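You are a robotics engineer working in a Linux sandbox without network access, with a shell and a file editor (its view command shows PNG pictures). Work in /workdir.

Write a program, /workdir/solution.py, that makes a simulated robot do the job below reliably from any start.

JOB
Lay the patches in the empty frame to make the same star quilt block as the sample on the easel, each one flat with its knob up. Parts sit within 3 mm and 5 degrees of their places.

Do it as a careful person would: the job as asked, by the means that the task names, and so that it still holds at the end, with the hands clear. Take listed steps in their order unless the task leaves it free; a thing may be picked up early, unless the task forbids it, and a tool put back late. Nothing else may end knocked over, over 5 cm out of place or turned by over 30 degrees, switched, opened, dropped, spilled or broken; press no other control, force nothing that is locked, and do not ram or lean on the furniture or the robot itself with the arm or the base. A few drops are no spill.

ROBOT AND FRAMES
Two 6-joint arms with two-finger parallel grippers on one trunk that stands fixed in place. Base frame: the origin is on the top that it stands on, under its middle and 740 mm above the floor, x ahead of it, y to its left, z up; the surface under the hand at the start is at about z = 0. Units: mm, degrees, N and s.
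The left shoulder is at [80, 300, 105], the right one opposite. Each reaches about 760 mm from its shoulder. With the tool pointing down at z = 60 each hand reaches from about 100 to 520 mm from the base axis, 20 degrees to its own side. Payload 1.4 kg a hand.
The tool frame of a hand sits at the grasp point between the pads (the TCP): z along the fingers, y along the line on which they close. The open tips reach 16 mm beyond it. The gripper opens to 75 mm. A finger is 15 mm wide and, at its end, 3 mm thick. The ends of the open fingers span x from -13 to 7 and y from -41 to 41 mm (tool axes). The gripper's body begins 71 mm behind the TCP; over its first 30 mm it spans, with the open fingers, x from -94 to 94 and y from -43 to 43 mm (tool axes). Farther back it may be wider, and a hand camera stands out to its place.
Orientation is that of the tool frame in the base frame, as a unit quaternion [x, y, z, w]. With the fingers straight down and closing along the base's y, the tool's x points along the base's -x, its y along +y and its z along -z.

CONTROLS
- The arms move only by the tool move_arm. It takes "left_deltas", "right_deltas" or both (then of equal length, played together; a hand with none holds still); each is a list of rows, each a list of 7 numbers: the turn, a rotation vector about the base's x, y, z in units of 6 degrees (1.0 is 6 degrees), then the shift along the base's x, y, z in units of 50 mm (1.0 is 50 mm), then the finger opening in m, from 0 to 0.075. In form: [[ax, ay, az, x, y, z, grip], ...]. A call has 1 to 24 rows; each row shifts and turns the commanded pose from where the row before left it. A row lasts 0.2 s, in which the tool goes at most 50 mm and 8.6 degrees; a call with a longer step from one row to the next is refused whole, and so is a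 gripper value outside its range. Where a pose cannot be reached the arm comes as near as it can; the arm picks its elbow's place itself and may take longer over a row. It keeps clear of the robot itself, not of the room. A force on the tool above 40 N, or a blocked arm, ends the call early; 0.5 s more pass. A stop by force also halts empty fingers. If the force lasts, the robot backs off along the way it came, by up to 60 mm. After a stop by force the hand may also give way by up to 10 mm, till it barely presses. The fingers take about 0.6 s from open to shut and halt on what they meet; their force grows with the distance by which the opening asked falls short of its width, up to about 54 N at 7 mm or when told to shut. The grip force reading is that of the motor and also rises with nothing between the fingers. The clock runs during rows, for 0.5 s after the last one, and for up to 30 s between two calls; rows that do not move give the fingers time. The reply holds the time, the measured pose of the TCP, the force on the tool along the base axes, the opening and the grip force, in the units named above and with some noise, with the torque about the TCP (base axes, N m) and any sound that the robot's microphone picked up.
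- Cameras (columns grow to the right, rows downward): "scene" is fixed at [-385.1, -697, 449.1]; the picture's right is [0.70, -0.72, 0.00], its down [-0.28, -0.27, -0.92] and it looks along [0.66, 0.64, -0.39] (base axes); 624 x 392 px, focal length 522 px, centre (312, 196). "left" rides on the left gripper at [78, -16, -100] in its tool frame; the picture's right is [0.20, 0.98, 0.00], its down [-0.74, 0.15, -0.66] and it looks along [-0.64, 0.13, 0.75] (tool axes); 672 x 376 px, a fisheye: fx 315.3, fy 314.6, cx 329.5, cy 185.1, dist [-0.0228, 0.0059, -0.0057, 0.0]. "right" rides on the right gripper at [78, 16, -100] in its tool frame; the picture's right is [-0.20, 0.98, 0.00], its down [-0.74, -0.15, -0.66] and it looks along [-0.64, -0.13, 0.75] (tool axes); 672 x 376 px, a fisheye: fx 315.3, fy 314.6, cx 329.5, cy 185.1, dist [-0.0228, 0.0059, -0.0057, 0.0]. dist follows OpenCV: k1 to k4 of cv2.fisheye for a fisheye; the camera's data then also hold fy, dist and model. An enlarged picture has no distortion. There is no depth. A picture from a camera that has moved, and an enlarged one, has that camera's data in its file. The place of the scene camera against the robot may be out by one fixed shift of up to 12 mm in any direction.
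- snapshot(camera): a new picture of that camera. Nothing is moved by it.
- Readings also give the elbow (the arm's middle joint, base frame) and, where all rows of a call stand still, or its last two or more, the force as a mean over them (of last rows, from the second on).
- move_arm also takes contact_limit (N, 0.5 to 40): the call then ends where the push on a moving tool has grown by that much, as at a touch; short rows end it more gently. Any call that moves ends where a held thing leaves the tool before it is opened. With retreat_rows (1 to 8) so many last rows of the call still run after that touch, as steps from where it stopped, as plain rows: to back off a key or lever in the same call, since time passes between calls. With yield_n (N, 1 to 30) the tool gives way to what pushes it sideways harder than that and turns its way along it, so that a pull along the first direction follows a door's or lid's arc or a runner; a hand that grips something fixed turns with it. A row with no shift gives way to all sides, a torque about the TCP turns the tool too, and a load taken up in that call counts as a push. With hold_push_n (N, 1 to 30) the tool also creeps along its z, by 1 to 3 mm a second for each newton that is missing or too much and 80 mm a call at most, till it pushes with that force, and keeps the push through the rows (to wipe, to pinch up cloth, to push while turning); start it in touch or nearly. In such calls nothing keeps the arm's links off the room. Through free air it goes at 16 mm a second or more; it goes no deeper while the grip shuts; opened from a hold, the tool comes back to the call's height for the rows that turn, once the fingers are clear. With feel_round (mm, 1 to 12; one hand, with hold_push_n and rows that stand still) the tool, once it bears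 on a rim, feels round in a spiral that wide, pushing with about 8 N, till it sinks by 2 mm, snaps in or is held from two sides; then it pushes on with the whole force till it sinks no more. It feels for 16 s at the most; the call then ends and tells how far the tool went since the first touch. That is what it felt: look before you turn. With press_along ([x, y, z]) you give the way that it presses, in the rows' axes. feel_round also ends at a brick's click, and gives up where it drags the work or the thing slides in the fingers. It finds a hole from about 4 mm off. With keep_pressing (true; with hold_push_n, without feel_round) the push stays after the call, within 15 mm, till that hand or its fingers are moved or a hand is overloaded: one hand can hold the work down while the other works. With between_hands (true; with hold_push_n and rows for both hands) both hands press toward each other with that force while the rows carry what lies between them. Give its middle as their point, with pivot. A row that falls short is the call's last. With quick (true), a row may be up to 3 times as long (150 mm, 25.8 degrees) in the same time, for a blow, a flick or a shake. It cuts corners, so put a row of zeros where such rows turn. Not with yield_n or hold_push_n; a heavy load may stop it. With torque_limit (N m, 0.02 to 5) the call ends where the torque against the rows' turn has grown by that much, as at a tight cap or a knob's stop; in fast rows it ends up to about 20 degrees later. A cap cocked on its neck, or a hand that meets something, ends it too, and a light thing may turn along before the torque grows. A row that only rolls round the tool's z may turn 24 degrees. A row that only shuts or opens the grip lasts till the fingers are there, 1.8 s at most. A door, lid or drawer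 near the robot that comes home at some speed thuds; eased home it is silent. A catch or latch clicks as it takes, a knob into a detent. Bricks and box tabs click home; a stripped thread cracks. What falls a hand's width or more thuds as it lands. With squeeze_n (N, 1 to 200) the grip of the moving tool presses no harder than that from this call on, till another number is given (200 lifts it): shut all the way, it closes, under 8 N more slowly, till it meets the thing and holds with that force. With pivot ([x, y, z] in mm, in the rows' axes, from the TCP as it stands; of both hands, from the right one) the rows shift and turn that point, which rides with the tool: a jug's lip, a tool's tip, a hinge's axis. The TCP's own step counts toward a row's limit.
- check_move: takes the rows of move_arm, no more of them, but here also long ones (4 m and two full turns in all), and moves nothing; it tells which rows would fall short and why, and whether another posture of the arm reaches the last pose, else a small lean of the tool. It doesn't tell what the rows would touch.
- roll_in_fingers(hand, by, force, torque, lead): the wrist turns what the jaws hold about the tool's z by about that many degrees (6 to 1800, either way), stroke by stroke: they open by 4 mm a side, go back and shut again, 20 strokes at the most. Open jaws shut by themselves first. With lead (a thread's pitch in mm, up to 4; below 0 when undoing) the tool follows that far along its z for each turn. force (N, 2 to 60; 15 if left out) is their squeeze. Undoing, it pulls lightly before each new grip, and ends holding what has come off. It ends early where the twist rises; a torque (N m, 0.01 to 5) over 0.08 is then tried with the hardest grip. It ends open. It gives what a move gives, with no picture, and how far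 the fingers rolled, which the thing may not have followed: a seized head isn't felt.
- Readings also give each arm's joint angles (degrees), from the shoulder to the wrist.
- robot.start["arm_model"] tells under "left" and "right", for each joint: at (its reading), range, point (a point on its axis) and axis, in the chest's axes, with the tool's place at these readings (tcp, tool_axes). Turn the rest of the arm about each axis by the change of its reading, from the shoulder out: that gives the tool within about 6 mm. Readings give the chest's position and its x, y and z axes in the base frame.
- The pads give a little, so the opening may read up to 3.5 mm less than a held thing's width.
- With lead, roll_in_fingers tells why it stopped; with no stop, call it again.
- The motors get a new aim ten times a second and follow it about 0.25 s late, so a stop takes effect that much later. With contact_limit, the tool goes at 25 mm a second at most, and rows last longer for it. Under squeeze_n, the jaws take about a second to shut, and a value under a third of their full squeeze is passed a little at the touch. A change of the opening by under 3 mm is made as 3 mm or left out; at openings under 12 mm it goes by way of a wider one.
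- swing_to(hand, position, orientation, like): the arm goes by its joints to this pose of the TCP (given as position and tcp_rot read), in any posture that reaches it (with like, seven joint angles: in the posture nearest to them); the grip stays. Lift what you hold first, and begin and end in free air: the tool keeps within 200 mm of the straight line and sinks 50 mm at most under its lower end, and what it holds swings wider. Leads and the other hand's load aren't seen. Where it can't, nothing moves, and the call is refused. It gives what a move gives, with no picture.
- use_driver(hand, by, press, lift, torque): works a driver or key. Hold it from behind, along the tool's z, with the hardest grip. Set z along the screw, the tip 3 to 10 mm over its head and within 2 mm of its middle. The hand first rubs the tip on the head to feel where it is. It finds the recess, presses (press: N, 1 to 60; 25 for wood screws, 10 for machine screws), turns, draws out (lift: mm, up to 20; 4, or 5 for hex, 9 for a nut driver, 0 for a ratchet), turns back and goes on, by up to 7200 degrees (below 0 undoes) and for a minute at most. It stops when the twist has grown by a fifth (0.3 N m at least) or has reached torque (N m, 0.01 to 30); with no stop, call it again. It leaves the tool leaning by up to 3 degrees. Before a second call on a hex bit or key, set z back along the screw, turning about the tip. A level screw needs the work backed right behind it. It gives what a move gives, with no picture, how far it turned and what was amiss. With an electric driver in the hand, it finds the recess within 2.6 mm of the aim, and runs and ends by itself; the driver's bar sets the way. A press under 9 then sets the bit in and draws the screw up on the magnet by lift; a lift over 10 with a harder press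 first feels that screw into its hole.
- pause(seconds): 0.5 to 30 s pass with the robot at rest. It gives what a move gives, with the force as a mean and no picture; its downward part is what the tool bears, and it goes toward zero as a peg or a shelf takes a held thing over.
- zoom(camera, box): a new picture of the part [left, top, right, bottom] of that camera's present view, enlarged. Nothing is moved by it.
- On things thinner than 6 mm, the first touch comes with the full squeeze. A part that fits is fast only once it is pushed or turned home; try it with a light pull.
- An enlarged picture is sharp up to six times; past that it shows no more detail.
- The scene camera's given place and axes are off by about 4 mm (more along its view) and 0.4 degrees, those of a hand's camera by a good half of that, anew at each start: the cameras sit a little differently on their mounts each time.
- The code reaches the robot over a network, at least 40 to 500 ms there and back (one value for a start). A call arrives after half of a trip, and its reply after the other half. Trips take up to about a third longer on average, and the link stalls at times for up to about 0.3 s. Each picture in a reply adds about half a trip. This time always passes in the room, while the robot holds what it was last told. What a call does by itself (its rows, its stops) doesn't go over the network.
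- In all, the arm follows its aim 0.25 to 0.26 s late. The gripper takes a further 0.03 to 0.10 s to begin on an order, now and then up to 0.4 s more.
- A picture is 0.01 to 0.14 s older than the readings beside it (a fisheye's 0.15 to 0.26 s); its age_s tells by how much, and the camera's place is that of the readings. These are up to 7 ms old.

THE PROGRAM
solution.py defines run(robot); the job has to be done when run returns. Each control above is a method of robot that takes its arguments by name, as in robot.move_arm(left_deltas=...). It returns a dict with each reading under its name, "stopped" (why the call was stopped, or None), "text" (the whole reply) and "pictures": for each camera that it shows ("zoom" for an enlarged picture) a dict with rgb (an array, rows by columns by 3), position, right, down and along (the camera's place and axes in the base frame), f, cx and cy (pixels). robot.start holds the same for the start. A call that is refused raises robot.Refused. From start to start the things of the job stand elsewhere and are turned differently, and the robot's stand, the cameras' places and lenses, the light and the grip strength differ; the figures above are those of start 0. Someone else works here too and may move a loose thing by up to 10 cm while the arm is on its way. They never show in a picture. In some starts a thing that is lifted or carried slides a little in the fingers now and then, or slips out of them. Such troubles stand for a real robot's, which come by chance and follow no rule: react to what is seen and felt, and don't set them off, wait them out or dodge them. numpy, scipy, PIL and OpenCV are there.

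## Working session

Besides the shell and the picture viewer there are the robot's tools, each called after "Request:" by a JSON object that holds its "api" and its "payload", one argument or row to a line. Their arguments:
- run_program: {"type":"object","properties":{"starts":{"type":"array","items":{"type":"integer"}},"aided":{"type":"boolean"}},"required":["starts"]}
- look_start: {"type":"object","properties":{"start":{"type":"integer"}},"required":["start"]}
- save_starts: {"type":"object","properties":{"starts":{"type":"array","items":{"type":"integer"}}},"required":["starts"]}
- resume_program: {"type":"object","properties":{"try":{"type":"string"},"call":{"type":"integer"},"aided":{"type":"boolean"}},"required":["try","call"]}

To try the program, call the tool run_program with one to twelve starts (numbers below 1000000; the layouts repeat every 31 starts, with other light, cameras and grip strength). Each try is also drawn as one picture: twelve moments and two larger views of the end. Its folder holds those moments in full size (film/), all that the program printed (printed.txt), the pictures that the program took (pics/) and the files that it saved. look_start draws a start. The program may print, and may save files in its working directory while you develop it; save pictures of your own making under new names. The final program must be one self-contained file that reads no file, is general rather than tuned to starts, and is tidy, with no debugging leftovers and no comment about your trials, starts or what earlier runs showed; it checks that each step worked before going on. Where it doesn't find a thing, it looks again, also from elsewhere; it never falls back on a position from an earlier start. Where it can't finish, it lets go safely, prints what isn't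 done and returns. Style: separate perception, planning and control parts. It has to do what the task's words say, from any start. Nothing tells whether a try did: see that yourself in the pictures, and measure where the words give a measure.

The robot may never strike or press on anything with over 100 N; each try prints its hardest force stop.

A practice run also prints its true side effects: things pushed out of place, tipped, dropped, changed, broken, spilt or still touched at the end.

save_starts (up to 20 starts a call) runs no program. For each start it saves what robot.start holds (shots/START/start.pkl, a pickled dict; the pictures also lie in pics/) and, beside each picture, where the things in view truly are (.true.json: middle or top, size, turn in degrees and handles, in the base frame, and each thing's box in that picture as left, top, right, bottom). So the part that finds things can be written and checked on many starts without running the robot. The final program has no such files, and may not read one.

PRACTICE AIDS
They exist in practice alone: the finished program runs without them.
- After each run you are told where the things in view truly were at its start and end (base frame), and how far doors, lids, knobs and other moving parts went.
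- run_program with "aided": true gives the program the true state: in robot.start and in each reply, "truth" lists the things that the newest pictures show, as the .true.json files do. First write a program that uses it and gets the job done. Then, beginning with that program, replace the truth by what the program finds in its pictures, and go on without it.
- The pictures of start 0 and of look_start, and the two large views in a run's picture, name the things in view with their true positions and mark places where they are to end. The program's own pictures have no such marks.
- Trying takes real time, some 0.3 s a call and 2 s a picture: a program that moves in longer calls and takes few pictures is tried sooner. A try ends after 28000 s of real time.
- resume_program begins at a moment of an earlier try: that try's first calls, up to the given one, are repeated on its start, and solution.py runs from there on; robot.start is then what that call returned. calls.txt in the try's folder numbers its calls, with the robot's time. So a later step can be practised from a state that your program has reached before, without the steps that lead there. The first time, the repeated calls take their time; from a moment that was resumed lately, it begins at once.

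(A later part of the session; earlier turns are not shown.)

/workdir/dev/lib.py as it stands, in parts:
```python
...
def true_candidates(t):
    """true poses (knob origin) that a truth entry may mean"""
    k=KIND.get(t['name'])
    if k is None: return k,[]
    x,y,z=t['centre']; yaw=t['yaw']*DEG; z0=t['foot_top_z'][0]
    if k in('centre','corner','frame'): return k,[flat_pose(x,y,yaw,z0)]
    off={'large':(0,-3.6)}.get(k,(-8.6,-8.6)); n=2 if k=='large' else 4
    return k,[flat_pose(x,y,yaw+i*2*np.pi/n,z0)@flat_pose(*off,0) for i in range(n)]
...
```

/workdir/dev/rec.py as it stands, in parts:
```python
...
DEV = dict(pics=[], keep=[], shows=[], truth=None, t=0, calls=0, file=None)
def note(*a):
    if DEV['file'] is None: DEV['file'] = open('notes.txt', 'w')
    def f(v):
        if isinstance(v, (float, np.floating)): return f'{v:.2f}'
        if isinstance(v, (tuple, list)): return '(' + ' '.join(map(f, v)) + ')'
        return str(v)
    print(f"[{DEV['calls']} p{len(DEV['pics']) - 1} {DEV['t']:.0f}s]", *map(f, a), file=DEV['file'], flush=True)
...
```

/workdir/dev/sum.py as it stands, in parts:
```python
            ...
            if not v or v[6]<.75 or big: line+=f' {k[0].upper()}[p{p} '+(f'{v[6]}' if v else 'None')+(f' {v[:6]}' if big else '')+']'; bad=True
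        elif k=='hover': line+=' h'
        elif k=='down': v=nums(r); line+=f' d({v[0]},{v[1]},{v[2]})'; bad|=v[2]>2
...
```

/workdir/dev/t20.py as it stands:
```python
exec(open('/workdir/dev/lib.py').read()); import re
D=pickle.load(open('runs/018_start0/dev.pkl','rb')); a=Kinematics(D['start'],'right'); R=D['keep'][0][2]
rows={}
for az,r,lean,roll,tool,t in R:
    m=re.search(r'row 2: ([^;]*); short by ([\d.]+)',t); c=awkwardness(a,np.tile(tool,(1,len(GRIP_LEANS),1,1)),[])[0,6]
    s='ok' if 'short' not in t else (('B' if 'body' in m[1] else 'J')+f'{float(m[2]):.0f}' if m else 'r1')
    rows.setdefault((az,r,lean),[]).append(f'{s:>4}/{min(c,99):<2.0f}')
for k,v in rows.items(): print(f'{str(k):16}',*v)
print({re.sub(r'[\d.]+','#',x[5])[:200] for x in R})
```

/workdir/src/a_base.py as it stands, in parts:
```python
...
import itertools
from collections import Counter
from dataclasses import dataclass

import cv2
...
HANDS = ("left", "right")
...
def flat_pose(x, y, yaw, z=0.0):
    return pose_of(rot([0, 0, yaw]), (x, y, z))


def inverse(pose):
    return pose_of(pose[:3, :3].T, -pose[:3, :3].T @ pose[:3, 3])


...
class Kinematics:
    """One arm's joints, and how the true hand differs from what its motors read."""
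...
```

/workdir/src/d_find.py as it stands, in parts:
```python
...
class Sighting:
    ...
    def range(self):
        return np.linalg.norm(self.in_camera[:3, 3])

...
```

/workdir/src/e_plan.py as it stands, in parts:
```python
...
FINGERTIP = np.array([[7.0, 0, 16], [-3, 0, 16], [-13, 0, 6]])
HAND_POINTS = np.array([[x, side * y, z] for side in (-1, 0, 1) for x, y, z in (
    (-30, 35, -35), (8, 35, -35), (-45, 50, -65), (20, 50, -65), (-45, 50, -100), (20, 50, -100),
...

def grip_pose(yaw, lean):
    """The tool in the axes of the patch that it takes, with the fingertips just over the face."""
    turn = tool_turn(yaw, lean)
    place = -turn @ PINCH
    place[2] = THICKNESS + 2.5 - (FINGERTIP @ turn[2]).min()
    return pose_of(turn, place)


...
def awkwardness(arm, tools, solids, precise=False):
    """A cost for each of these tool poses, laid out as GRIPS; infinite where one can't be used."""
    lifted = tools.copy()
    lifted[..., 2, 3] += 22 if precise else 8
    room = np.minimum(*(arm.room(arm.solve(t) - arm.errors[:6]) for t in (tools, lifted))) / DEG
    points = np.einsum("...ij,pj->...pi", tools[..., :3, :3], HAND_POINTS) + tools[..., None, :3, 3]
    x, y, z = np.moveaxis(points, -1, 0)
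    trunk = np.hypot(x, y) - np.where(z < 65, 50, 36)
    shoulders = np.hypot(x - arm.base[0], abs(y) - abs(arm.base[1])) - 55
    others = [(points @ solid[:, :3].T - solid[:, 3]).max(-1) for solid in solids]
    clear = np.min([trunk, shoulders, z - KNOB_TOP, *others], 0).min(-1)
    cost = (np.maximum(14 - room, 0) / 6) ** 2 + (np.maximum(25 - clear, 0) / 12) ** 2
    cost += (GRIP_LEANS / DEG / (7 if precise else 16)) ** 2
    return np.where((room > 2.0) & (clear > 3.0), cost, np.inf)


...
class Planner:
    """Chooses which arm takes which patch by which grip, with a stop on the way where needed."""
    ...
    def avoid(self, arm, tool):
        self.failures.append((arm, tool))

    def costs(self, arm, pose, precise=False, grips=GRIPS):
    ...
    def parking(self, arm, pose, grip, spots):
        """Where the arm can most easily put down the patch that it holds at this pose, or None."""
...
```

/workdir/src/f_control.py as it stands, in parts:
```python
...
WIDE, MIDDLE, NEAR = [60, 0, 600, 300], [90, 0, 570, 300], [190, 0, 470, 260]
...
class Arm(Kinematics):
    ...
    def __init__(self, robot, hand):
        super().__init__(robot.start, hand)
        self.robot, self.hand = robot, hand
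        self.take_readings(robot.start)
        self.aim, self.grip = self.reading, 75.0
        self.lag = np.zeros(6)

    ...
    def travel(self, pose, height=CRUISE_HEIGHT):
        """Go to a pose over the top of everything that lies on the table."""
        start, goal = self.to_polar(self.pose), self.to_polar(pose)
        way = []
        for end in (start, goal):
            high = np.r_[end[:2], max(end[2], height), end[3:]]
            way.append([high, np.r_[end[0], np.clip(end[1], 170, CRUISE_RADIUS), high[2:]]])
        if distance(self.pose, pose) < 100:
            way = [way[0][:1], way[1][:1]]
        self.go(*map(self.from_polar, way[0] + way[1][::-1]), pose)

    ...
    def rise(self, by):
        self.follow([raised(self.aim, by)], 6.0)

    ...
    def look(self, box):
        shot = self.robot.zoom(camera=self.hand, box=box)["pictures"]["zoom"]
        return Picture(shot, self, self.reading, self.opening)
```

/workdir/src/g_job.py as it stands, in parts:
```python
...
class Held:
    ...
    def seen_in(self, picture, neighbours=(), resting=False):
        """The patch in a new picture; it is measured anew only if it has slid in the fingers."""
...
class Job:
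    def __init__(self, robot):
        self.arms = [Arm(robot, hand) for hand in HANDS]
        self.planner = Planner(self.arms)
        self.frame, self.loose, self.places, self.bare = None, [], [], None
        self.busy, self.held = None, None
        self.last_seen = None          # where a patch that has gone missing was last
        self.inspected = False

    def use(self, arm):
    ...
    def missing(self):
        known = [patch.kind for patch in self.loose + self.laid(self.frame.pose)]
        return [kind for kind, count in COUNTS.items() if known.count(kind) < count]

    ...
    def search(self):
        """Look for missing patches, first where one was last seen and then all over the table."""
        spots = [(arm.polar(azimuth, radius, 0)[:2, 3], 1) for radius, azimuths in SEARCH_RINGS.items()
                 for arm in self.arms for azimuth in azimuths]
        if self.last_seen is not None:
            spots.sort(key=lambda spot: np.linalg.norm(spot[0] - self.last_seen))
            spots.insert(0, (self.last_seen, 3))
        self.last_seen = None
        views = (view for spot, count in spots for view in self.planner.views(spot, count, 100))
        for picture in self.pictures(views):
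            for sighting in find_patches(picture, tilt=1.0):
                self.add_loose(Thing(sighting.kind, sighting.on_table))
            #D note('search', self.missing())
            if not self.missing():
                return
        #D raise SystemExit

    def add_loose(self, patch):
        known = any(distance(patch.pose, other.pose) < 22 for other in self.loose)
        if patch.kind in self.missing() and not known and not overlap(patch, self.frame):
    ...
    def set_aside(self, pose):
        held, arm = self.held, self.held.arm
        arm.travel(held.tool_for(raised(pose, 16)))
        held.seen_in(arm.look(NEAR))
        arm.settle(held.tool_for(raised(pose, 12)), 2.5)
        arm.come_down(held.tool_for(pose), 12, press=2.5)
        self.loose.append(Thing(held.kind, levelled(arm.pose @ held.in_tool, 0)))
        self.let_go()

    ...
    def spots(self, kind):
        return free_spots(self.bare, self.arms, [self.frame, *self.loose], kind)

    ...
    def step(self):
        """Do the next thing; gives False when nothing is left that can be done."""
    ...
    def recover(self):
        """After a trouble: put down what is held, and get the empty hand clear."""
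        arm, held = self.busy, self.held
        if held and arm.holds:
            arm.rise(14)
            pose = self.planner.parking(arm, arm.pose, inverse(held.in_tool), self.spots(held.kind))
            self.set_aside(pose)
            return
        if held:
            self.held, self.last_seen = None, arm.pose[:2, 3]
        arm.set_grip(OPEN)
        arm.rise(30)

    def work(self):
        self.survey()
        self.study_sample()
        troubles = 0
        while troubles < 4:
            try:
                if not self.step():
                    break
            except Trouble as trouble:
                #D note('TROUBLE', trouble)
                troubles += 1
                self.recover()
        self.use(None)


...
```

```bash
cd /workdir && export OMP_NUM_THREADS=1 OPENBLAS_NUM_THREADS=1; python3 - <<'EOF'
s=open('src/e_plan.py').read()
a=s.index('HAND_POINTS = '); b=s.index('def grip_pose')
s=s[:a]+'''# Points on the gripper's body, then on the fingers' roots and the camera.
HAND_POINTS = np.array([*itertools.product((-96, -55, -15, 20), (-58, 0, 58), (-75, -130)),
                        *itertools.product((-30, 8), (-25, 25), (-35,)),
                        *itertools.product((90,), (-28, 0, 28), (-70, -115))], float)


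'''+s[b:]
s=s.replace("np.where(z < 65, 50, 36)","np.where(z < 65, 50, 26)")
s=s.replace("shoulders = np.hypot(x - arm.base[0], abs(y) - abs(arm.base[1])) - 55","shoulders = np.linalg.norm([x - arm.base[0] + 30, abs(y) - abs(arm.base[1]),\n                                np.maximum(z - 110, 0)], axis=0) - 73")
open('src/e_plan.py','w').write(s)
EOF
python3 dev/t20.py | head -32; python3 - <<'EOF'
exec(open('/workdir/dev/lib.py').read()); import json
st=pickle.load(open('shots/0/start.pkl','rb')); A=[Kinematics(st,h) for h in HANDS]; pl=Planner(A)
for s in range(31):
    T={}
    for f in glob.glob(f'/workdir/shots/{s}/**/*.true.json',recursive=True):
        j=json.load(open(f)); j=j if isinstance(j,list) else [v for v in j.values() if isinstance(v,list)][0]
        for t in j:
            if 'patch' in t['name']: T[tuple(t['centre'])]=t
    for c,t in T.items():
        k,C=true_candidates(t); P=C[0]; 
        if min(np.hypot(*(np.array(c[:2])-a.base)) for a in A)<140 or np.hypot(*c[:2])<150:
            cs=[pl.costs(a,flat_pose(*c[:2],0)) for a in A]; b=min(cs,key=np.min); print((s,c[:2],round(b.min(),1),int(np.isfinite(b).sum())),end=' ')
EOF
```

```text
(50, 100, -20)    B57/99  B34/99   ok/3    ok/99  B30/99  B32/99  B44/99  B44/99  B59/99
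(50, 100, -10)     r1/99  B40/99   ok/99   ok/99  B61/99  B40/99  B41/99  B42/99  B61/99
(50, 100, 0)      B61/99  B45/99  B47/99   ok/99   r1/99  B45/99  B43/99  B40/99  B61/99
(50, 100, 10)     B58/99  B48/99  B59/99  B45/99   r1/99  B50/99  B57/99  B43/99  B61/99
(50, 110, -20)    B43/99   ok/2    ok/1    ok/99  B14/99  B18/2   B23/2   B39/99  B39/99
(50, 110, -10)    B42/99   ok/99   ok/1    ok/99  B43/99  B29/2   B16/99  B34/99  B40/99
(50, 110, 0)      B38/99  B15/99   ok/99   ok/99   r1/99  B33/99  B14/99  B29/99  B39/99
(50, 110, 10)     B28/99  B16/99  B26/99   ok/99   r1/99  B16/99  B26/99  B21/99  B30/99
(50, 120, -20)     ok/2    ok/1    ok/0    ok/2    ok/1    ok/0    ok/1   B30/2   B35/99
(50, 120, -10)     ok/2    ok/1    ok/0    ok/99  B31/99  B10/1    ok/1   B21/2   B27/99
(50, 120, 0)       ok/2    ok/2    ok/2    ok/99  B58/99   ok/1    ok/2   B14/2   B21/99
(50, 120, 10)      ok/2    ok/2    ok/99   ok/99   r1/99  B15/99   ok/2    B6/2   B11/99
(50, 130, -20)     ok/0    ok/0    ok/0    ok/0    ok/0    ok/0    ok/0    ok/0   B31/99
(50, 130, -10)     ok/0    ok/0    ok/0    ok/3   B17/99   ok/0    ok/0    ok/0   B21/99
(50, 130, 0)       ok/0    ok/0    ok/0    ok/99  B49/99   ok/0    ok/0    ok/0   B13/3 
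(50, 130, 10)      ok/0    ok/0    ok/1    ok/99   r1/99   ok/1    ok/0    ok/0    ok/99
(50, 140, -20)     ok/0    ok/0    ok/0    ok/0    ok/0    ok/0    ok/0    ok/0   B24/1 
(50, 140, -10)     ok/0    ok/0    ok/0    ok/1    ok/1    ok/0    ok/0    ok/0   B13/1 
(50, 140, 0)       ok/0    ok/0    ok/0    ok/2   B40/99   ok/0    ok/0    ok/0    ok/1 
(50, 140, 10)      ok/0    ok/0    ok/0    ok/99  B62/99   ok/0    ok/0    ok/0    ok/1 
(50, 155, -20)     ok/0    ok/0    ok/0    ok/0    ok/0    ok/0    ok/0    ok/0   B12/0 
(50, 155, -10)     ok/0    ok/0    ok/0    ok/0    ok/0    ok/0    ok/0    ok/0    ok/0 
(50, 155, 0)       ok/0    ok/0    ok/0    ok/0   B15/1    ok/0    ok/0    ok/0    ok/0 
(50, 155, 10)      ok/0    ok/0    ok/0    ok/1   B54/99   ok/0    ok/0    ok/0    ok/0 
(-60, 110, 0)     B40/99  B43/99  B39/99  B34/99   r1/99  B36/99   ok/99  B25/99  B38/99
(-60, 130, 0)     B19/99   ok/1    ok/1    ok/0   B49/99   ok/99   ok/1    ok/1    ok/1 
(85, 190, 0)       ok/0    ok/0    ok/0    ok/0    ok/99   ok/1    ok/99   ok/0    ok/0 
(85, 190, -15)     ok/0    ok/0    ok/0    ok/0    ok/3   B50/99   r1/99   r1/0    ok/0 
(85, 210, 0)       ok/3    ok/0    ok/0    ok/0    ok/3   B15/99  B27/99   ok/99   ok/0 
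(85, 210, -15)     ok/0    ok/0    ok/0    ok/0    ok/99   r1/99   r1/99   r1/99   ok/0 
(85, 230, 0)      B14/99   ok/2    ok/0    ok/0    ok/99  B56/99  B56/99  B21/99   ok/3 
(85, 230, -15)     ok/1    ok/1    ok/0    ok/0    ok/3    r1/99   r1/3    r1/99   r1/3 
(0, (88.0, -111.0), np.float64(0.0), 447) (0, (123.0, -199.0), np.float64(1.1), 276) (0, (181.0, -328.0), np.float64(0.0), 449) (1, (95.0, 6.0), np.float64(0.1), 279) (2, (115.0, 0.0), np.float64(0.0), 418) (3, (179.0, -315.0), np.float64(0.1), 426) (3, (139.0, 9.0), np.float64(0.0), 505) (4, (167.0, -344.0), np.float64(0.4), 362) (5, (103.0, 11.0), np.float64(0.0), 355) (5, (103.0, 174.0), np.float64(0.4), 378) (5, (122.0, -189.0), np.float64(0.4), 366) (5, (138.0, -388.0), np.float64(0.7), 309) (6, (61.0, -123.0), np.float64(0.0), 403) (6, (87.0, 12.0), np.float64(0.5), 187) (7, (91.0, -52.0), np.float64(0.0), 334) (7, (142.0, -369.0), np.float64(1.6), 119) (7, (186.0, -296.0), np.float64(0.0), 469) (7, (157.0, 238.0), np.float64(0.6), 331) (8, (28.0, 93.0), np.float64(0.1), 306) (8, (-18.0, -212.0), np.float64(7.1), 8) (8, (34.0, -112.0), np.float64(0.0), 394) (8, (105.0, -72.0), np.float64(0.0), 438) (9, (98.0, -76.0), np.float64(0.0), 427) (9, (147.0, 233.0), np.float64(1.3), 213) (10, (90.0, -52.0), np.float64(0.0), 333) (11, (155.0, -349.0), np.float64(1.3), 193) (12, (130.0, -29.0), np.float64(0.0), 476) (12, (166.0, -376.0), np.float64(0.0), 472) (12, (91.0, -179.0), np.float64(1.2), 234) (12, (33.0, 96.0), np.float64(0.0), 341) (14, (164.0, -356.0), np.float64(0.3), 385) (15, (119.0, 203.0), np.float64(1.6), 124) (16, (156.0, -307.0), np.float64(2.5), 78) (16, (165.0, -230.0), np.float64(0.1), 444) (17, (118.0, 13.0), np.float64(0.0), 443) (17, (186.0, -297.0), np.float64(0.0), 473) (18, (100.0, 31.0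), np.float64(0.0), 361) (19, (146.0, -215.0), np.float64(0.4), 366) (20, (147.0, 15.0), np.float64(0.0), 532) (20, (153.0, -254.0), np.float64(1.8), 116) (20, (79.0, -66.0), np.float64(0.0), 321) (21, (161.0, -283.0), np.float64(1.6), 128) (22, (132.0, -187.0), np.float64(0.1), 443) (22, (137.0, 194.0), np.float64(0.1), 431) (22, (90.0, 9.0), np.float64(0.2), 235) (23, (94.0, -15.0), np.float64(0.1), 278) (23, (73.0, -86.0), np.float64(0.0), 382) (24, (186.0, 308.0), np.float64(0.0), 470) (24, (123.0, 66.0), np.float64(0.0), 544) (24, (161.0, -265.0), np.float64(1.2), 230) (25, (148.0, -196.0), np.float64(0.0), 479) (25, (111.0, 86.0), np.float64(0.0), 564) (27, (149.0, -388.0), np.float64(0.1), 407) (27, (61.0, -89.0), np.float64(0.0), 361) (27, (127.0, 54.0), np.float64(0.0), 531) (28, (163.0, -308.0), np.float64(1.4), 150) (28, (170.0, 224.0), np.float64(0.0), 492) (29, (119.0, -20.0), np.float64(0.0), 439) (30, (94.0, 110.0), np.float64(0.0), 542) (30, (178.0, -276.0), np.float64(0.1), 428) 
```

```bash
cd /workdir && python3 - <<'EOF'
def sub(path, old, new):
    s=open(path).read(); assert old in s, (path, old[:60]); open(path,'w').write(s.replace(old,new,1))
sub('src/e_plan.py','(np.maximum(25 - clear, 0) / 12) ** 2','(np.maximum(25 - clear, 0) / 8) ** 2')
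sub('src/f_control.py','        self.aim, self.grip = self.reading, 75.0\n','        self.aim, self.goal, self.grip = self.reading, self.reading, 75.0\n')
sub('src/f_control.py','        way = []\n        for end in (start, goal):','        self.goal, way = pose, []\n        for end in (start, goal):')
g='src/g_job.py'
sub(g,"""        arm, held = self.busy, self.held
        if held and arm.holds:
            arm.rise(14)
            pose = self.planner.parking(arm, arm.pose, inverse(held.in_tool), self.spots(held.kind))
            self.set_aside(pose)
""","""        arm, held = self.busy, self.held
        self.planner.avoid(arm, arm.goal)
        if held and arm.holds:
            arm.rise(14)
            pose = self.planner.parking(arm, arm.pose, inverse(held.in_tool), self.spots(held.kind))
            self.set_aside(pose)
""")
sub(g,"""        held.seen_in(arm.look(NEAR))
""","""        with suppress(Trouble):
            held.seen_in(arm.look(NEAR))
""")
sub(g,"""        troubles = 0
        while troubles < 4:
            try:
                if not self.step():
                    break
            except Trouble as trouble:
                #D note('TROUBLE', trouble)
                troubles += 1
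                self.recover()
""","""        troubles, troubled = 0, False
        while troubles < 7:
            try:
                if troubled:
                    self.recover()
                troubled = False
                if not self.step():
                    break
            except Trouble as trouble:
                #D note('TROUBLE', trouble)
                troubles, troubled = troubles + 1, True
""")
sub(g,"""            if not self.missing():
                return
        #D raise SystemExit
""","""            if not self.missing():
                return
            #D DEV['searched'] = DEV.get('searched', 0) + 1
            #D if any(p.laid is not None for p in self.places) and DEV['searched'] > 5: raise SystemExit
        #D raise SystemExit
""")
sub(g,"""        self.last_seen = None
        views""","""        self.last_seen = None
        #D DEV['searched'] = 0
        views""")
sub('src/a_base.py','from collections import Counter\n','from collections import Counter\nfrom contextlib import suppress\n')
sub('dev/sum.py',"        elif k=='hover'","        elif k=='print' : pass\n        elif k=='hover'")
EOF
python3 dev/build.py
```

```text
1736 lines
```

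Request:
{"api": "run_program", "payload": {
  "starts": [8,21,25,6,4,13,22,1],
  "aided": true
}}

```text
start 8: the program ran to its end; ended at 299 s after 107 calls; force stops 0; side effects: none; picture: runs/019_start8/film.png
truly, at the start (base frame, mm): centre patch middle [406.0, 140.0, 11.0], turned -151.0 degrees; blue point patch middle [28.0, 93.0, 11.0], turned -23.0 degrees; blue point patch middle [-18.0, -212.0, 11.0], turned -141.0 degrees; blue point patch middle [552.0, 184.0, 11.0], turned -118.0 degrees; blue point patch middle [34.0, -112.0, 11.0], turned 23.0 degrees; green point patch middle [457.0, -255.0, 11.0], turned 84.0 degrees; green point patch middle [271.0, 127.0, 11.0], turned -107.0 degrees; green point patch middle [105.0, -72.0, 11.0], turned -157.0 degrees; green point patch middle [368.0, -267.0, 11.0], turned 140.0 degrees; large triangle patch middle [379.0, 319.0, 11.0], turned -100.0 degrees; large triangle patch middle [358.0, -475.0, 11.0], turned -37.0 degrees; large triangle patch middle [399.0, -371.0, 11.0], turned -96.0 degrees; large triangle patch middle [441.0, -164.0, 11.0], turned 8.0 degrees; corner patch middle [491.0, -333.0, 11.0], turned -56.0 degrees; corner patch middle [201.0, 277.0, 11.0], turned 5.0 degrees; corner patch middle [282.0, 285.0, 11.0], turned 112.0 degrees
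truly, at the end (base frame, mm): centre patch middle [406.0, 140.0, 11.0], turned -151.0 degrees; blue point patch middle [28.0, 93.0, 11.0], turned -23.0 degrees; blue point patch middle [-18.0, -212.0, 11.0], turned -141.0 degrees; blue point patch middle [552.0, 184.0, 11.0], turned -118.0 degrees; blue point patch middle [34.0, -112.0, 11.0], turned 23.0 degrees; green point patch middle [457.0, -255.0, 11.0], turned 84.0 degrees; green point patch middle [271.0, 127.0, 11.0], turned -107.0 degrees; green point patch middle [105.0, -72.0, 11.0], turned -157.0 degrees; green point patch middle [368.0, -267.0, 11.0], turned 140.0 degrees; large triangle patch middle [379.0, 319.0, 11.0], turned -100.0 degrees; large triangle patch middle [358.0, -475.0, 11.0], turned -37.0 degrees; large triangle patch middle [399.0, -371.0, 11.0], turned -96.0 degrees; large triangle patch middle [441.0, -164.0, 11.0], turned 8.0 degrees; corner patch middle [491.0, -333.0, 11.0], turned -56.0 degrees; corner patch middle [201.0, 277.0, 11.0], turned 5.0 degrees; corner patch middle [282.0, 285.0, 11.0], turned 112.0 degrees
laid 0 worst 0

start 21: the program ran to its end; ended at 824 s after 438 calls; force stops 0; side effects: none; picture: runs/019_start21/film.png
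truly, at the start (base frame, mm): centre patch middle [603.0, -48.0, 11.0], turned 36.0 degrees; blue point patch middle [132.0, -146.0, 11.0], turned -146.0 degrees; blue point patch middle [161.0, -283.0, 11.0], turned 171.0 degrees; blue point patch middle [207.0, 184.0, 11.0], turned -22.0 degrees; blue point patch middle [284.0, -507.0, 11.0], turned -95.0 degrees; green point patch middle [291.0, -388.0, 11.0], turned 49.0 degrees; green point patch middle [285.0, 71.0, 11.0], turned 141.0 degrees; green point patch middle [155.0, 3.0, 11.0], turned -9.0 degrees; green point patch middle [526.0, -216.0, 11.0], turned -82.0 degrees; large triangle patch middle [454.0, 185.0, 11.0], turned -84.0 degrees; large triangle patch middle [488.0, -325.0, 11.0], turned 0.0 degrees; large triangle patch middle [491.0, -589.0, 11.0], turned 56.0 degrees; large triangle patch middle [509.0, -412.0, 11.0], turned 18.0 degrees; corner patch middle [77.0, -591.0, 11.0], turned -3.0 degrees; corner patch middle [295.0, -50.0, 11.0], turned -1.0 degrees; corner patch middle [394.0, -3.0, 11.0], turned 162.0 degrees
truly, at the end (base frame, mm): centre patch middle [311.0, -200.0, 19.0], turned 0.0 degrees; blue point patch middle [288.0, -133.0, 19.0], turned 0.0 degrees; blue point patch middle [334.0, -267.0, 19.0], turned 180.0 degrees; blue point patch middle [244.0, -223.0, 19.0], turned 90.0 degrees; blue point patch middle [377.0, -177.0, 19.0], turned -90.0 degrees; green point patch middle [334.0, -133.0, 19.0], turned 0.0 degrees; green point patch middle [244.0, -177.0, 19.0], turned 90.0 degrees; green point patch middle [378.0, -224.0, 19.0], turned -90.0 degrees; green point patch middle [287.0, -268.0, 19.0], turned 179.0 degrees; large triangle patch middle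 [242.0, -200.0, 19.0], turned 90.0 degrees; large triangle patch middle [379.0, -201.0, 19.0], turned -90.0 degrees; large triangle patch middle [311.0, -269.0, 19.0], turned 180.0 degrees; large triangle patch middle [312.0, -131.0, 19.0], turned 0.0 degrees; corner patch middle [378.0, -268.0, 19.0], turned 180.0 degrees; corner patch middle [378.0, -132.0, 19.0], turned 0.0 degrees; corner patch middle [242.0, -132.0, 19.0], turned 180.0 degrees
laid 17 worst 2.1

start 25: the program ran to its end; ended at 843 s after 441 calls; force stops 0; side effects: none; picture: runs/019_start25/film.png
truly, at the start (base frame, mm): centre patch middle [450.0, -65.0, 11.0], turned 45.0 degrees; blue point patch middle [240.0, -131.0, 11.0], turned 19.0 degrees; blue point patch middle [491.0, -730.0, 11.0], turned -142.0 degrees; blue point patch middle [148.0, -196.0, 11.0], turned -59.0 degrees; blue point patch middle [445.0, -498.0, 11.0], turned -139.0 degrees; green point patch middle [299.0, -597.0, 11.0], turned 83.0 degrees; green point patch middle [314.0, -93.0, 11.0], turned -155.0 degrees; green point patch middle [537.0, -358.0, 11.0], turned 91.0 degrees; green point patch middle [224.0, -613.0, 11.0], turned 168.0 degrees; large triangle patch middle [312.0, 115.0, 11.0], turned -159.0 degrees; large triangle patch middle [308.0, -519.0, 11.0], turned 169.0 degrees; large triangle patch middle [74.0, -461.0, 11.0], turned -134.0 degrees; large triangle patch middle [467.0, -340.0, 11.0], turned -79.0 degrees; corner patch middle [403.0, -584.0, 11.0], turned 0.0 degrees; corner patch middle [111.0, 86.0, 11.0], turned 110.0 degrees; corner patch middle [285.0, -7.0, 11.0], turned 139.0 degrees
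truly, at the end (base frame, mm): centre patch middle [310.0, -300.0, 19.0], turned 0.0 degrees; blue point patch middle [377.0, -276.0, 19.0], turned -90.0 degrees; blue point patch middle [333.0, -368.0, 19.0], turned -180.0 degrees; blue point patch middle [243.0, -324.0, 19.0], turned 90.0 degrees; blue point patch middle [288.0, -234.0, 19.0], turned -1.0 degrees; green point patch middle [243.0, -276.0, 19.0], turned 89.0 degrees; green point patch middle [377.0, -324.0, 19.0], turned -90.0 degrees; green point patch middle [287.0, -368.0, 19.0], turned 180.0 degrees; green point patch middle [334.0, -233.0, 19.0], turned 0.0 degrees; large triangle patch middle [379.0, -300.0, 19.0], turned -90.0 degrees; large triangle patch middle [242.0, -301.0, 19.0], turned 90.0 degrees; large triangle patch middle [310.0, -369.0, 19.0], turned 180.0 degrees; large triangle patch middle [311.0, -232.0, 19.0], turned 0.0 degrees; corner patch middle [242.0, -368.0, 19.0], turned 90.0 degrees; corner patch middle [242.0, -232.0, 19.0], turned 180.0 degrees; corner patch middle [378.0, -232.0, 19.0], turned 90.0 degrees
laid 17 worst 1.6

start 6: the program ran to its end; ended at 966 s after 485 calls; force stops 0; side effects: none; picture: runs/019_start6/film.png
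truly, at the start (base frame, mm): centre patch middle [507.0, 15.0, 11.0], turned 124.0 degrees; blue point patch middle [61.0, -123.0, 11.0], turned 94.0 degrees; blue point patch middle [351.0, -332.0, 11.0], turned -131.0 degrees; blue point patch middle [378.0, 64.0, 11.0], turned -105.0 degrees; green point patch middle [190.0, -476.0, 11.0], turned -91.0 degrees; green point patch middle [356.0, 276.0, 11.0], turned 4.0 degrees; green point patch middle [87.0, 12.0, 11.0], turned 180.0 degrees; green point patch middle [130.0, -558.0, 11.0], turned -173.0 degrees; large triangle patch middle [362.0, 185.0, 11.0], turned 97.0 degrees; large triangle patch middle [498.0, -403.0, 11.0], turned -7.0 degrees; large triangle patch middle [414.0, -526.0, 11.0], turned -175.0 degrees; large triangle patch middle [492.0, -241.0, 11.0], turned -165.0 degrees; corner patch middle [272.0, -442.0, 11.0], turned -44.0 degrees; corner patch middle [243.0, 112.0, 11.0], turned -167.0 degrees; corner patch middle [200.0, 189.0, 11.0], turned -129.0 degrees; corner patch middle [270.0, -334.0, 11.0], turned 117.0 degrees
truly, at the end (base frame, mm): centre patch middle [310.0, -150.0, 19.0], turned 90.0 degrees; blue point patch middle [243.0, -174.0, 19.0], turned 90.0 degrees; blue point patch middle [378.0, -126.0, 19.0], turned -90.0 degrees; blue point patch middle [288.0, -83.0, 19.0], turned 0.0 degrees; blue point patch middle [333.0, -217.0, 19.0], turned -180.0 degrees; green point patch middle [377.0, -173.0, 19.0], turned -90.0 degrees; green point patch middle [242.0, -126.0, 19.0], turned 88.0 degrees; green point patch middle [287.0, -217.0, 19.0], turned 180.0 degrees; green point patch middle [334.0, -84.0, 19.0], turned 0.0 degrees; large triangle patch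 middle [309.0, -81.0, 19.0], turned 0.0 degrees; large triangle patch middle [242.0, -151.0, 19.0], turned 90.0 degrees; large triangle patch middle [311.0, -219.0, 19.0], turned -180.0 degrees; large triangle patch middle [378.0, -149.0, 19.0], turned -90.0 degrees; corner patch middle [242.0, -218.0, 19.0], turned 90.0 degrees; corner patch middle [378.0, -218.0, 19.0], turned 91.0 degrees; corner patch middle [242.0, -82.0, 19.0], turned -90.0 degrees
laid 17 worst 1.9

start 4: the program ran to its end; ended at 1034 s after 567 calls; force stops 0; side effects: none; picture: runs/019_start4/film.png
truly, at the start (base frame, mm): centre patch middle [410.0, 131.0, 11.0], turned -80.0 degrees; blue point patch middle [508.0, 91.0, 11.0], turned 38.0 degrees; blue point patch middle [350.0, -469.0, 11.0], turned 149.0 degrees; blue point patch middle [302.0, -251.0, 11.0], turned 110.0 degrees; green point patch middle [117.0, -454.0, 11.0], turned 122.0 degrees; green point patch middle [296.0, 62.0, 11.0], turned -142.0 degrees; green point patch middle [253.0, 175.0, 11.0], turned -83.0 degrees; green point patch middle [538.0, -454.0, 11.0], turned 114.0 degrees; large triangle patch middle [426.0, 239.0, 11.0], turned -22.0 degrees; large triangle patch middle [167.0, -344.0, 11.0], turned 172.0 degrees; large triangle patch middle [428.0, -352.0, 11.0], turned 154.0 degrees; large triangle patch middle [505.0, -124.0, 11.0], turned -29.0 degrees; corner patch middle [61.0, -150.0, 11.0], turned -79.0 degrees; corner patch middle [504.0, 12.0, 11.0], turned 132.0 degrees; corner patch middle [385.0, 367.0, 11.0], turned -70.0 degrees; corner patch middle [390.0, -259.0, 11.0], turned -18.0 degrees
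truly, at the end (base frame, mm): centre patch middle [309.0, -100.0, 19.0], turned 90.0 degrees; blue point patch middle [335.0, -167.0, 19.0], turned -180.0 degrees; blue point patch middle [243.0, -124.0, 19.0], turned 90.0 degrees; blue point patch middle [287.0, -33.0, 19.0], turned 0.0 degrees; blue point patch middle [376.0, -76.0, 19.0], turned -90.0 degrees; green point patch middle [378.0, -123.0, 19.0], turned -90.0 degrees; green point patch middle [334.0, -31.0, 19.0], turned 0.0 degrees; green point patch middle [242.0, -76.0, 19.0], turned 90.0 degrees; green point patch middle [288.0, -167.0, 19.0], turned -180.0 degrees; large triangle patch middle [309.0, -31.0, 19.0], turned 0.0 degrees; large triangle patch middle [242.0, -100.0, 19.0], turned 90.0 degrees; large triangle patch middle [378.0, -98.0, 19.0], turned -90.0 degrees; large triangle patch middle [312.0, -168.0, 19.0], turned -180.0 degrees; corner patch middle [242.0, -168.0, 19.0], turned 91.0 degrees; corner patch middle [378.0, -168.0, 19.0], turned 90.0 degrees; corner patch middle [378.0, -32.0, 19.0], turned -90.0 degrees
laid 17 worst 2.2

start 13: the program ran to its end; ended at 1158 s after 538 calls; force stops 0; side effects: none; picture: runs/019_start13/film.png
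truly, at the start (base frame, mm): centre patch middle [457.0, 190.0, 11.0], turned -153.0 degrees; blue point patch middle [357.0, 340.0, 11.0], turned 50.0 degrees; blue point patch middle [272.0, -385.0, 11.0], turned 179.0 degrees; blue point patch middle [258.0, -153.0, 11.0], turned -28.0 degrees; green point patch middle [354.0, -355.0, 11.0], turned 164.0 degrees; green point patch middle [223.0, 429.0, 11.0], turned -118.0 degrees; green point patch middle [447.0, 315.0, 11.0], turned -127.0 degrees; green point patch middle [548.0, -287.0, 11.0], turned -86.0 degrees; large triangle patch middle [536.0, 357.0, 11.0], turned -85.0 degrees; large triangle patch middle [420.0, -244.0, 11.0], turned 150.0 degrees; large triangle patch middle [526.0, -374.0, 11.0], turned 11.0 degrees; large triangle patch middle [474.0, -61.0, 11.0], turned 82.0 degrees; corner patch middle [403.0, -156.0, 11.0], turned -83.0 degrees; corner patch middle [254.0, 188.0, 11.0], turned -149.0 degrees; corner patch middle [406.0, 430.0, 11.0], turned 179.0 degrees; corner patch middle [143.0, -159.0, 11.0], turned 108.0 degrees
truly, at the end (base frame, mm): centre patch middle [310.0, -2.0, 19.0], turned 179.0 degrees; blue point patch middle [286.0, 65.0, 19.0], turned -1.0 degrees; blue point patch middle [334.0, -68.0, 19.0], turned 180.0 degrees; blue point patch middle [377.0, 24.0, 19.0], turned -90.0 degrees; blue point patch middle [243.0, -22.0, 19.0], turned 90.0 degrees; green point patch middle [242.0, 25.0, 19.0], turned 90.0 degrees; green point patch middle [378.0, -23.0, 19.0], turned -90.0 degrees; green point patch middle [332.0, 67.0, 19.0], turned 0.0 degrees; green point patch middle [286.0, -69.0, 19.0], turned -180.0 degrees; large triangle patch middle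 [307.0, 67.0, 19.0], turned 1.0 degrees; large triangle patch middle [379.0, 0.0, 19.0], turned -90.0 degrees; large triangle patch middle [310.0, -69.0, 19.0], turned -180.0 degrees; large triangle patch middle [241.0, 0.0, 19.0], turned 90.0 degrees; corner patch middle [378.0, -68.0, 19.0], turned -180.0 degrees; corner patch middle [378.0, 68.0, 19.0], turned -180.0 degrees; corner patch middle [242.0, 68.0, 19.0], turned -90.0 degrees
laid 17 worst 2.5

start 22: the program ran to its end; ended at 1003 s after 471 calls; force stops 0; side effects: none; picture: runs/019_start22/film.png
truly, at the start (base frame, mm): centre patch middle [619.0, 64.0, 11.0], turned -75.0 degrees; blue point patch middle [371.0, 271.0, 11.0], turned 88.0 degrees; blue point patch middle [132.0, -187.0, 11.0], turned 93.0 degrees; blue point patch middle [296.0, 298.0, 11.0], turned -179.0 degrees; blue point patch middle [404.0, -271.0, 11.0], turned -117.0 degrees; green point patch middle [234.0, -211.0, 11.0], turned -107.0 degrees; green point patch middle [387.0, 204.0, 11.0], turned 175.0 degrees; green point patch middle [525.0, 240.0, 11.0], turned 161.0 degrees; green point patch middle [531.0, -338.0, 11.0], turned 62.0 degrees; large triangle patch middle [137.0, 194.0, 11.0], turned -130.0 degrees; large triangle patch middle [486.0, -170.0, 11.0], turned 159.0 degrees; large triangle patch middle [338.0, -470.0, 11.0], turned -99.0 degrees; large triangle patch middle [489.0, -1.0, 11.0], turned -145.0 degrees; corner patch middle [140.0, -83.0, 11.0], turned 96.0 degrees; corner patch middle [90.0, 9.0, 11.0], turned 39.0 degrees; corner patch middle [257.0, 132.0, 11.0], turned 166.0 degrees
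truly, at the end (base frame, mm): centre patch middle [310.0, -51.0, 19.0], turned -91.0 degrees; blue point patch middle [378.0, -27.0, 19.0], turned -90.0 degrees; blue point patch middle [334.0, -118.0, 19.0], turned -180.0 degrees; blue point patch middle [287.0, 16.0, 19.0], turned -1.0 degrees; blue point patch middle [243.0, -74.0, 19.0], turned 90.0 degrees; green point patch middle [376.0, -73.0, 19.0], turned -90.0 degrees; green point patch middle [334.0, 16.0, 19.0], turned 0.0 degrees; green point patch middle [242.0, -28.0, 19.0], turned 90.0 degrees; green point patch middle [286.0, -117.0, 19.0], turned -180.0 degrees; large triangle patch middle [242.0, -50.0, 19.0], turned 90.0 degrees; large triangle patch middle [310.0, 18.0, 19.0], turned 0.0 degrees; large triangle patch middle [379.0, -50.0, 19.0], turned -90.0 degrees; large triangle patch middle [310.0, -118.0, 19.0], turned -180.0 degrees; corner patch middle [242.0, 18.0, 19.0], turned -180.0 degrees; corner patch middle [378.0, -118.0, 19.0], turned -90.0 degrees; corner patch middle [378.0, 18.0, 19.0], turned 90.0 degrees
laid 17 worst 1.5

start 1: the program ran to its end; ended at 947 s after 436 calls; force stops 0; side effects: none; picture: runs/019_start1/film.png
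truly, at the start (base frame, mm): centre patch middle [526.0, 413.0, 11.0], turned 4.0 degrees; blue point patch middle [179.0, 422.0, 11.0], turned -104.0 degrees; blue point patch middle [179.0, 14.0, 11.0], turned 154.0 degrees; blue point patch middle [335.0, 587.0, 11.0], turned -138.0 degrees; blue point patch middle [340.0, -210.0, 11.0], turned -60.0 degrees; green point patch middle [95.0, 6.0, 11.0], turned 147.0 degrees; green point patch middle [267.0, 477.0, 11.0], turned -85.0 degrees; green point patch middle [284.0, 388.0, 11.0], turned -131.0 degrees; green point patch middle [479.0, 134.0, 11.0], turned -122.0 degrees; large triangle patch middle [406.0, 439.0, 11.0], turned -130.0 degrees; large triangle patch middle [444.0, -79.0, 11.0], turned 85.0 degrees; large triangle patch middle [102.0, 122.0, 11.0], turned 31.0 degrees; large triangle patch middle [514.0, 283.0, 11.0], turned 30.0 degrees; corner patch middle [369.0, 0.0, 11.0], turned -2.0 degrees; corner patch middle [162.0, 507.0, 11.0], turned 107.0 degrees; corner patch middle [476.0, 582.0, 11.0], turned 177.0 degrees
truly, at the end (base frame, mm): centre patch middle [310.0, 200.0, 19.0], turned 0.0 degrees; blue point patch middle [286.0, 267.0, 19.0], turned -1.0 degrees; blue point patch middle [377.0, 222.0, 19.0], turned -90.0 degrees; blue point patch middle [244.0, 176.0, 19.0], turned 90.0 degrees; blue point patch middle [332.0, 133.0, 19.0], turned 180.0 degrees; green point patch middle [286.0, 133.0, 19.0], turned 179.0 degrees; green point patch middle [334.0, 267.0, 19.0], turned -1.0 degrees; green point patch middle [376.0, 176.0, 19.0], turned -90.0 degrees; green point patch middle [244.0, 223.0, 19.0], turned 91.0 degrees; large triangle patch middle [379.0,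 200.0, 19.0], turned -90.0 degrees; large triangle patch middle [309.0, 132.0, 19.0], turned 180.0 degrees; large triangle patch middle [242.0, 200.0, 19.0], turned 90.0 degrees; large triangle patch middle [309.0, 269.0, 19.0], turned 0.0 degrees; corner patch middle [242.0, 268.0, 19.0], turned 90.0 degrees; corner patch middle [242.0, 132.0, 19.0], turned -90.0 degrees; corner patch middle [378.0, 132.0, 19.0], turned 0.0 degrees
laid 17 worst 1.8
```

```bash
cd /workdir && cp solution.py /tmp/sol_019.py && python3 dev/sum.py 019 | cut -c1-330; ls runs/019_start1
```

```text
== 019_start1
chart 16 [301.3 199.6]
 S
164/p59 larL -0° (503,287)>(0,71): pk1 h d(0.9,0.4,0.5) h d(-0.9,0.4,0.4) L(-1.3,0.1,0.0°)
272/p93 greL -0° (250,468)>(32,58): pk1!0.8 h h d(0.9,-0.5,1.1)
block p146 n=17 worst 1.8
moves 17 last [436 p146 947s] send lef
== 019_start13
chart 17 [306.7   2.5]
126/p45 larR -0° (414,-245)>(71,0): pk1 h h d(1.0,0.7,4.5) h d(0.2,-0.5,0.6) L(-0.2,-0.2,-0.1°)
357/p112 bluL -0° (356,330)>(58,32): pk1!0.0 TROUBLE@360/p113 the blue patch is not where it was S
364/p114 bluL -0° (143,-41)>(58,32): pk1 h h h d(-1.9,0.3,8.2) h h h d(-0.7,0.3,0.8)
488/p152 greR -0° (535,-295)>(-32,-58): pk4 h d(0.6,0.9,8.3) h h d(-0.4,-1.4,0.9)
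block p165 n=17 worst 2.5
moves 18 last [538 p165 1158s] send ri
== 019_start21
chart 16 [ 303.3 -203.1]
 S S S S S
161/p59 larR -0° (499,-414)>(0,71): pk1 h d(-1.2,-0.3,0.8) h d(1.2,-0.3,0.7) L(1.4,-0.1,0.1°)
block p149 n=17 worst 2.1
moves 18 last [438 p149 824s] send rig
== 019_start22
chart 17 [307.9 -52.2]
90/p35 corR -0° (260,-371)>(-68,-68): pk14!0.0 TROUBLE@95/p36 the corner patch is not where it was S
99/p37 corR -0° (328,-336)>(-68,-68): pk1 h d(0.9,0.2,1.3) L(1.1,0.5,-0.5°)
block p153 n=17 worst 1.5
moves 19 last [471 p153 1002s] send ri
== 019_start25
chart 16 [ 298.9 -303.3]
 S S S S S
116/p44 corR -0° (532,-494)>(68,-68): pk4!0.08 TROUBLE@119/p45 the corner patch is not where it was S
block p149 n=17 worst 1.6
moves 19 last [441 p149 843s] send rig
== 019_start4
chart 17 [310.1 -92. ]
45/p20 corL -0° (372,377)>(68,68): pk1 h d(-1.8,-2.4,3.0) h d(-1.0,-1.9,2.5) h d(-0.8,-1.7,3.0) h h d(-0.7,-1.9,2.5) h d(-0.5,-1.7,2.3) L(-0.1,-1.2,0.3°)
92/p35 corR -0° (394,-249)>(-68,68): pk1 h h d(-0.4,-2.2,2.4) h d(-0.4,-2.3,2.4) h h h d(-0.5,-2.3,3.0) h h d(-0.5,-2.2,2.8) h F[p52 0.68] h F[p53 0.13] TROUBLE@149/p53 the frame is not where it was
186/p64 corR -0° (62,-150)>(-68,-68): pk2 F[p67 0.73] h d(-0.9,0.5,1.2) F[p70 0.73] h d(-0.7,0.7,1.3) L(-0.7,0.6,0.4°)
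239/p80 larL -0° (417,255)>(0,71): pk1 h d(-0.9,-0.0,0.9) L(-0.8,-0.5,-0.2°)!0.67
336/p111 cenL -0° (404,143)>(0,0): pk3 h h h d(1.7,0.8,1.3) h h h d(-0.8,0.1,-0.1) L(-1.4,0.1,0.3°)
block p182 n=17 worst 2.2
moves 19 last [567 p182 1034s] send ri
== 019_start6
chart 17 [ 300.6 -149.2]
43/p20 corL -0° (232,113)>(-68,68): pk4!0.0 TROUBLE@47/p21 the corner patch is not where it was S
266/p90 greL -0° (353,269)>(-58,32): pk1 h h h d(0.5,-0.2,8.2) h h d(-0.2,0.3,0.9)
block p156 n=17 worst 1.9
moves 18 last [485 p156 966s] send rig
== 019_start8
chart 16 [249.7 -45.7]
 S S S S S S S S S S S S S S S S S S S S STOP[ 20.00 None (left hand out of reach, approached as far as the arm can)] S S S S STOP[ 19.80 None (right hand out of reach, approached as far as the arm can)]
moves 0 last chest axes: [[1.0, 0.0, 
calls.txt
dev.pkl
film
film.png
notes.txt
pics
printed.txt
solution.py
```

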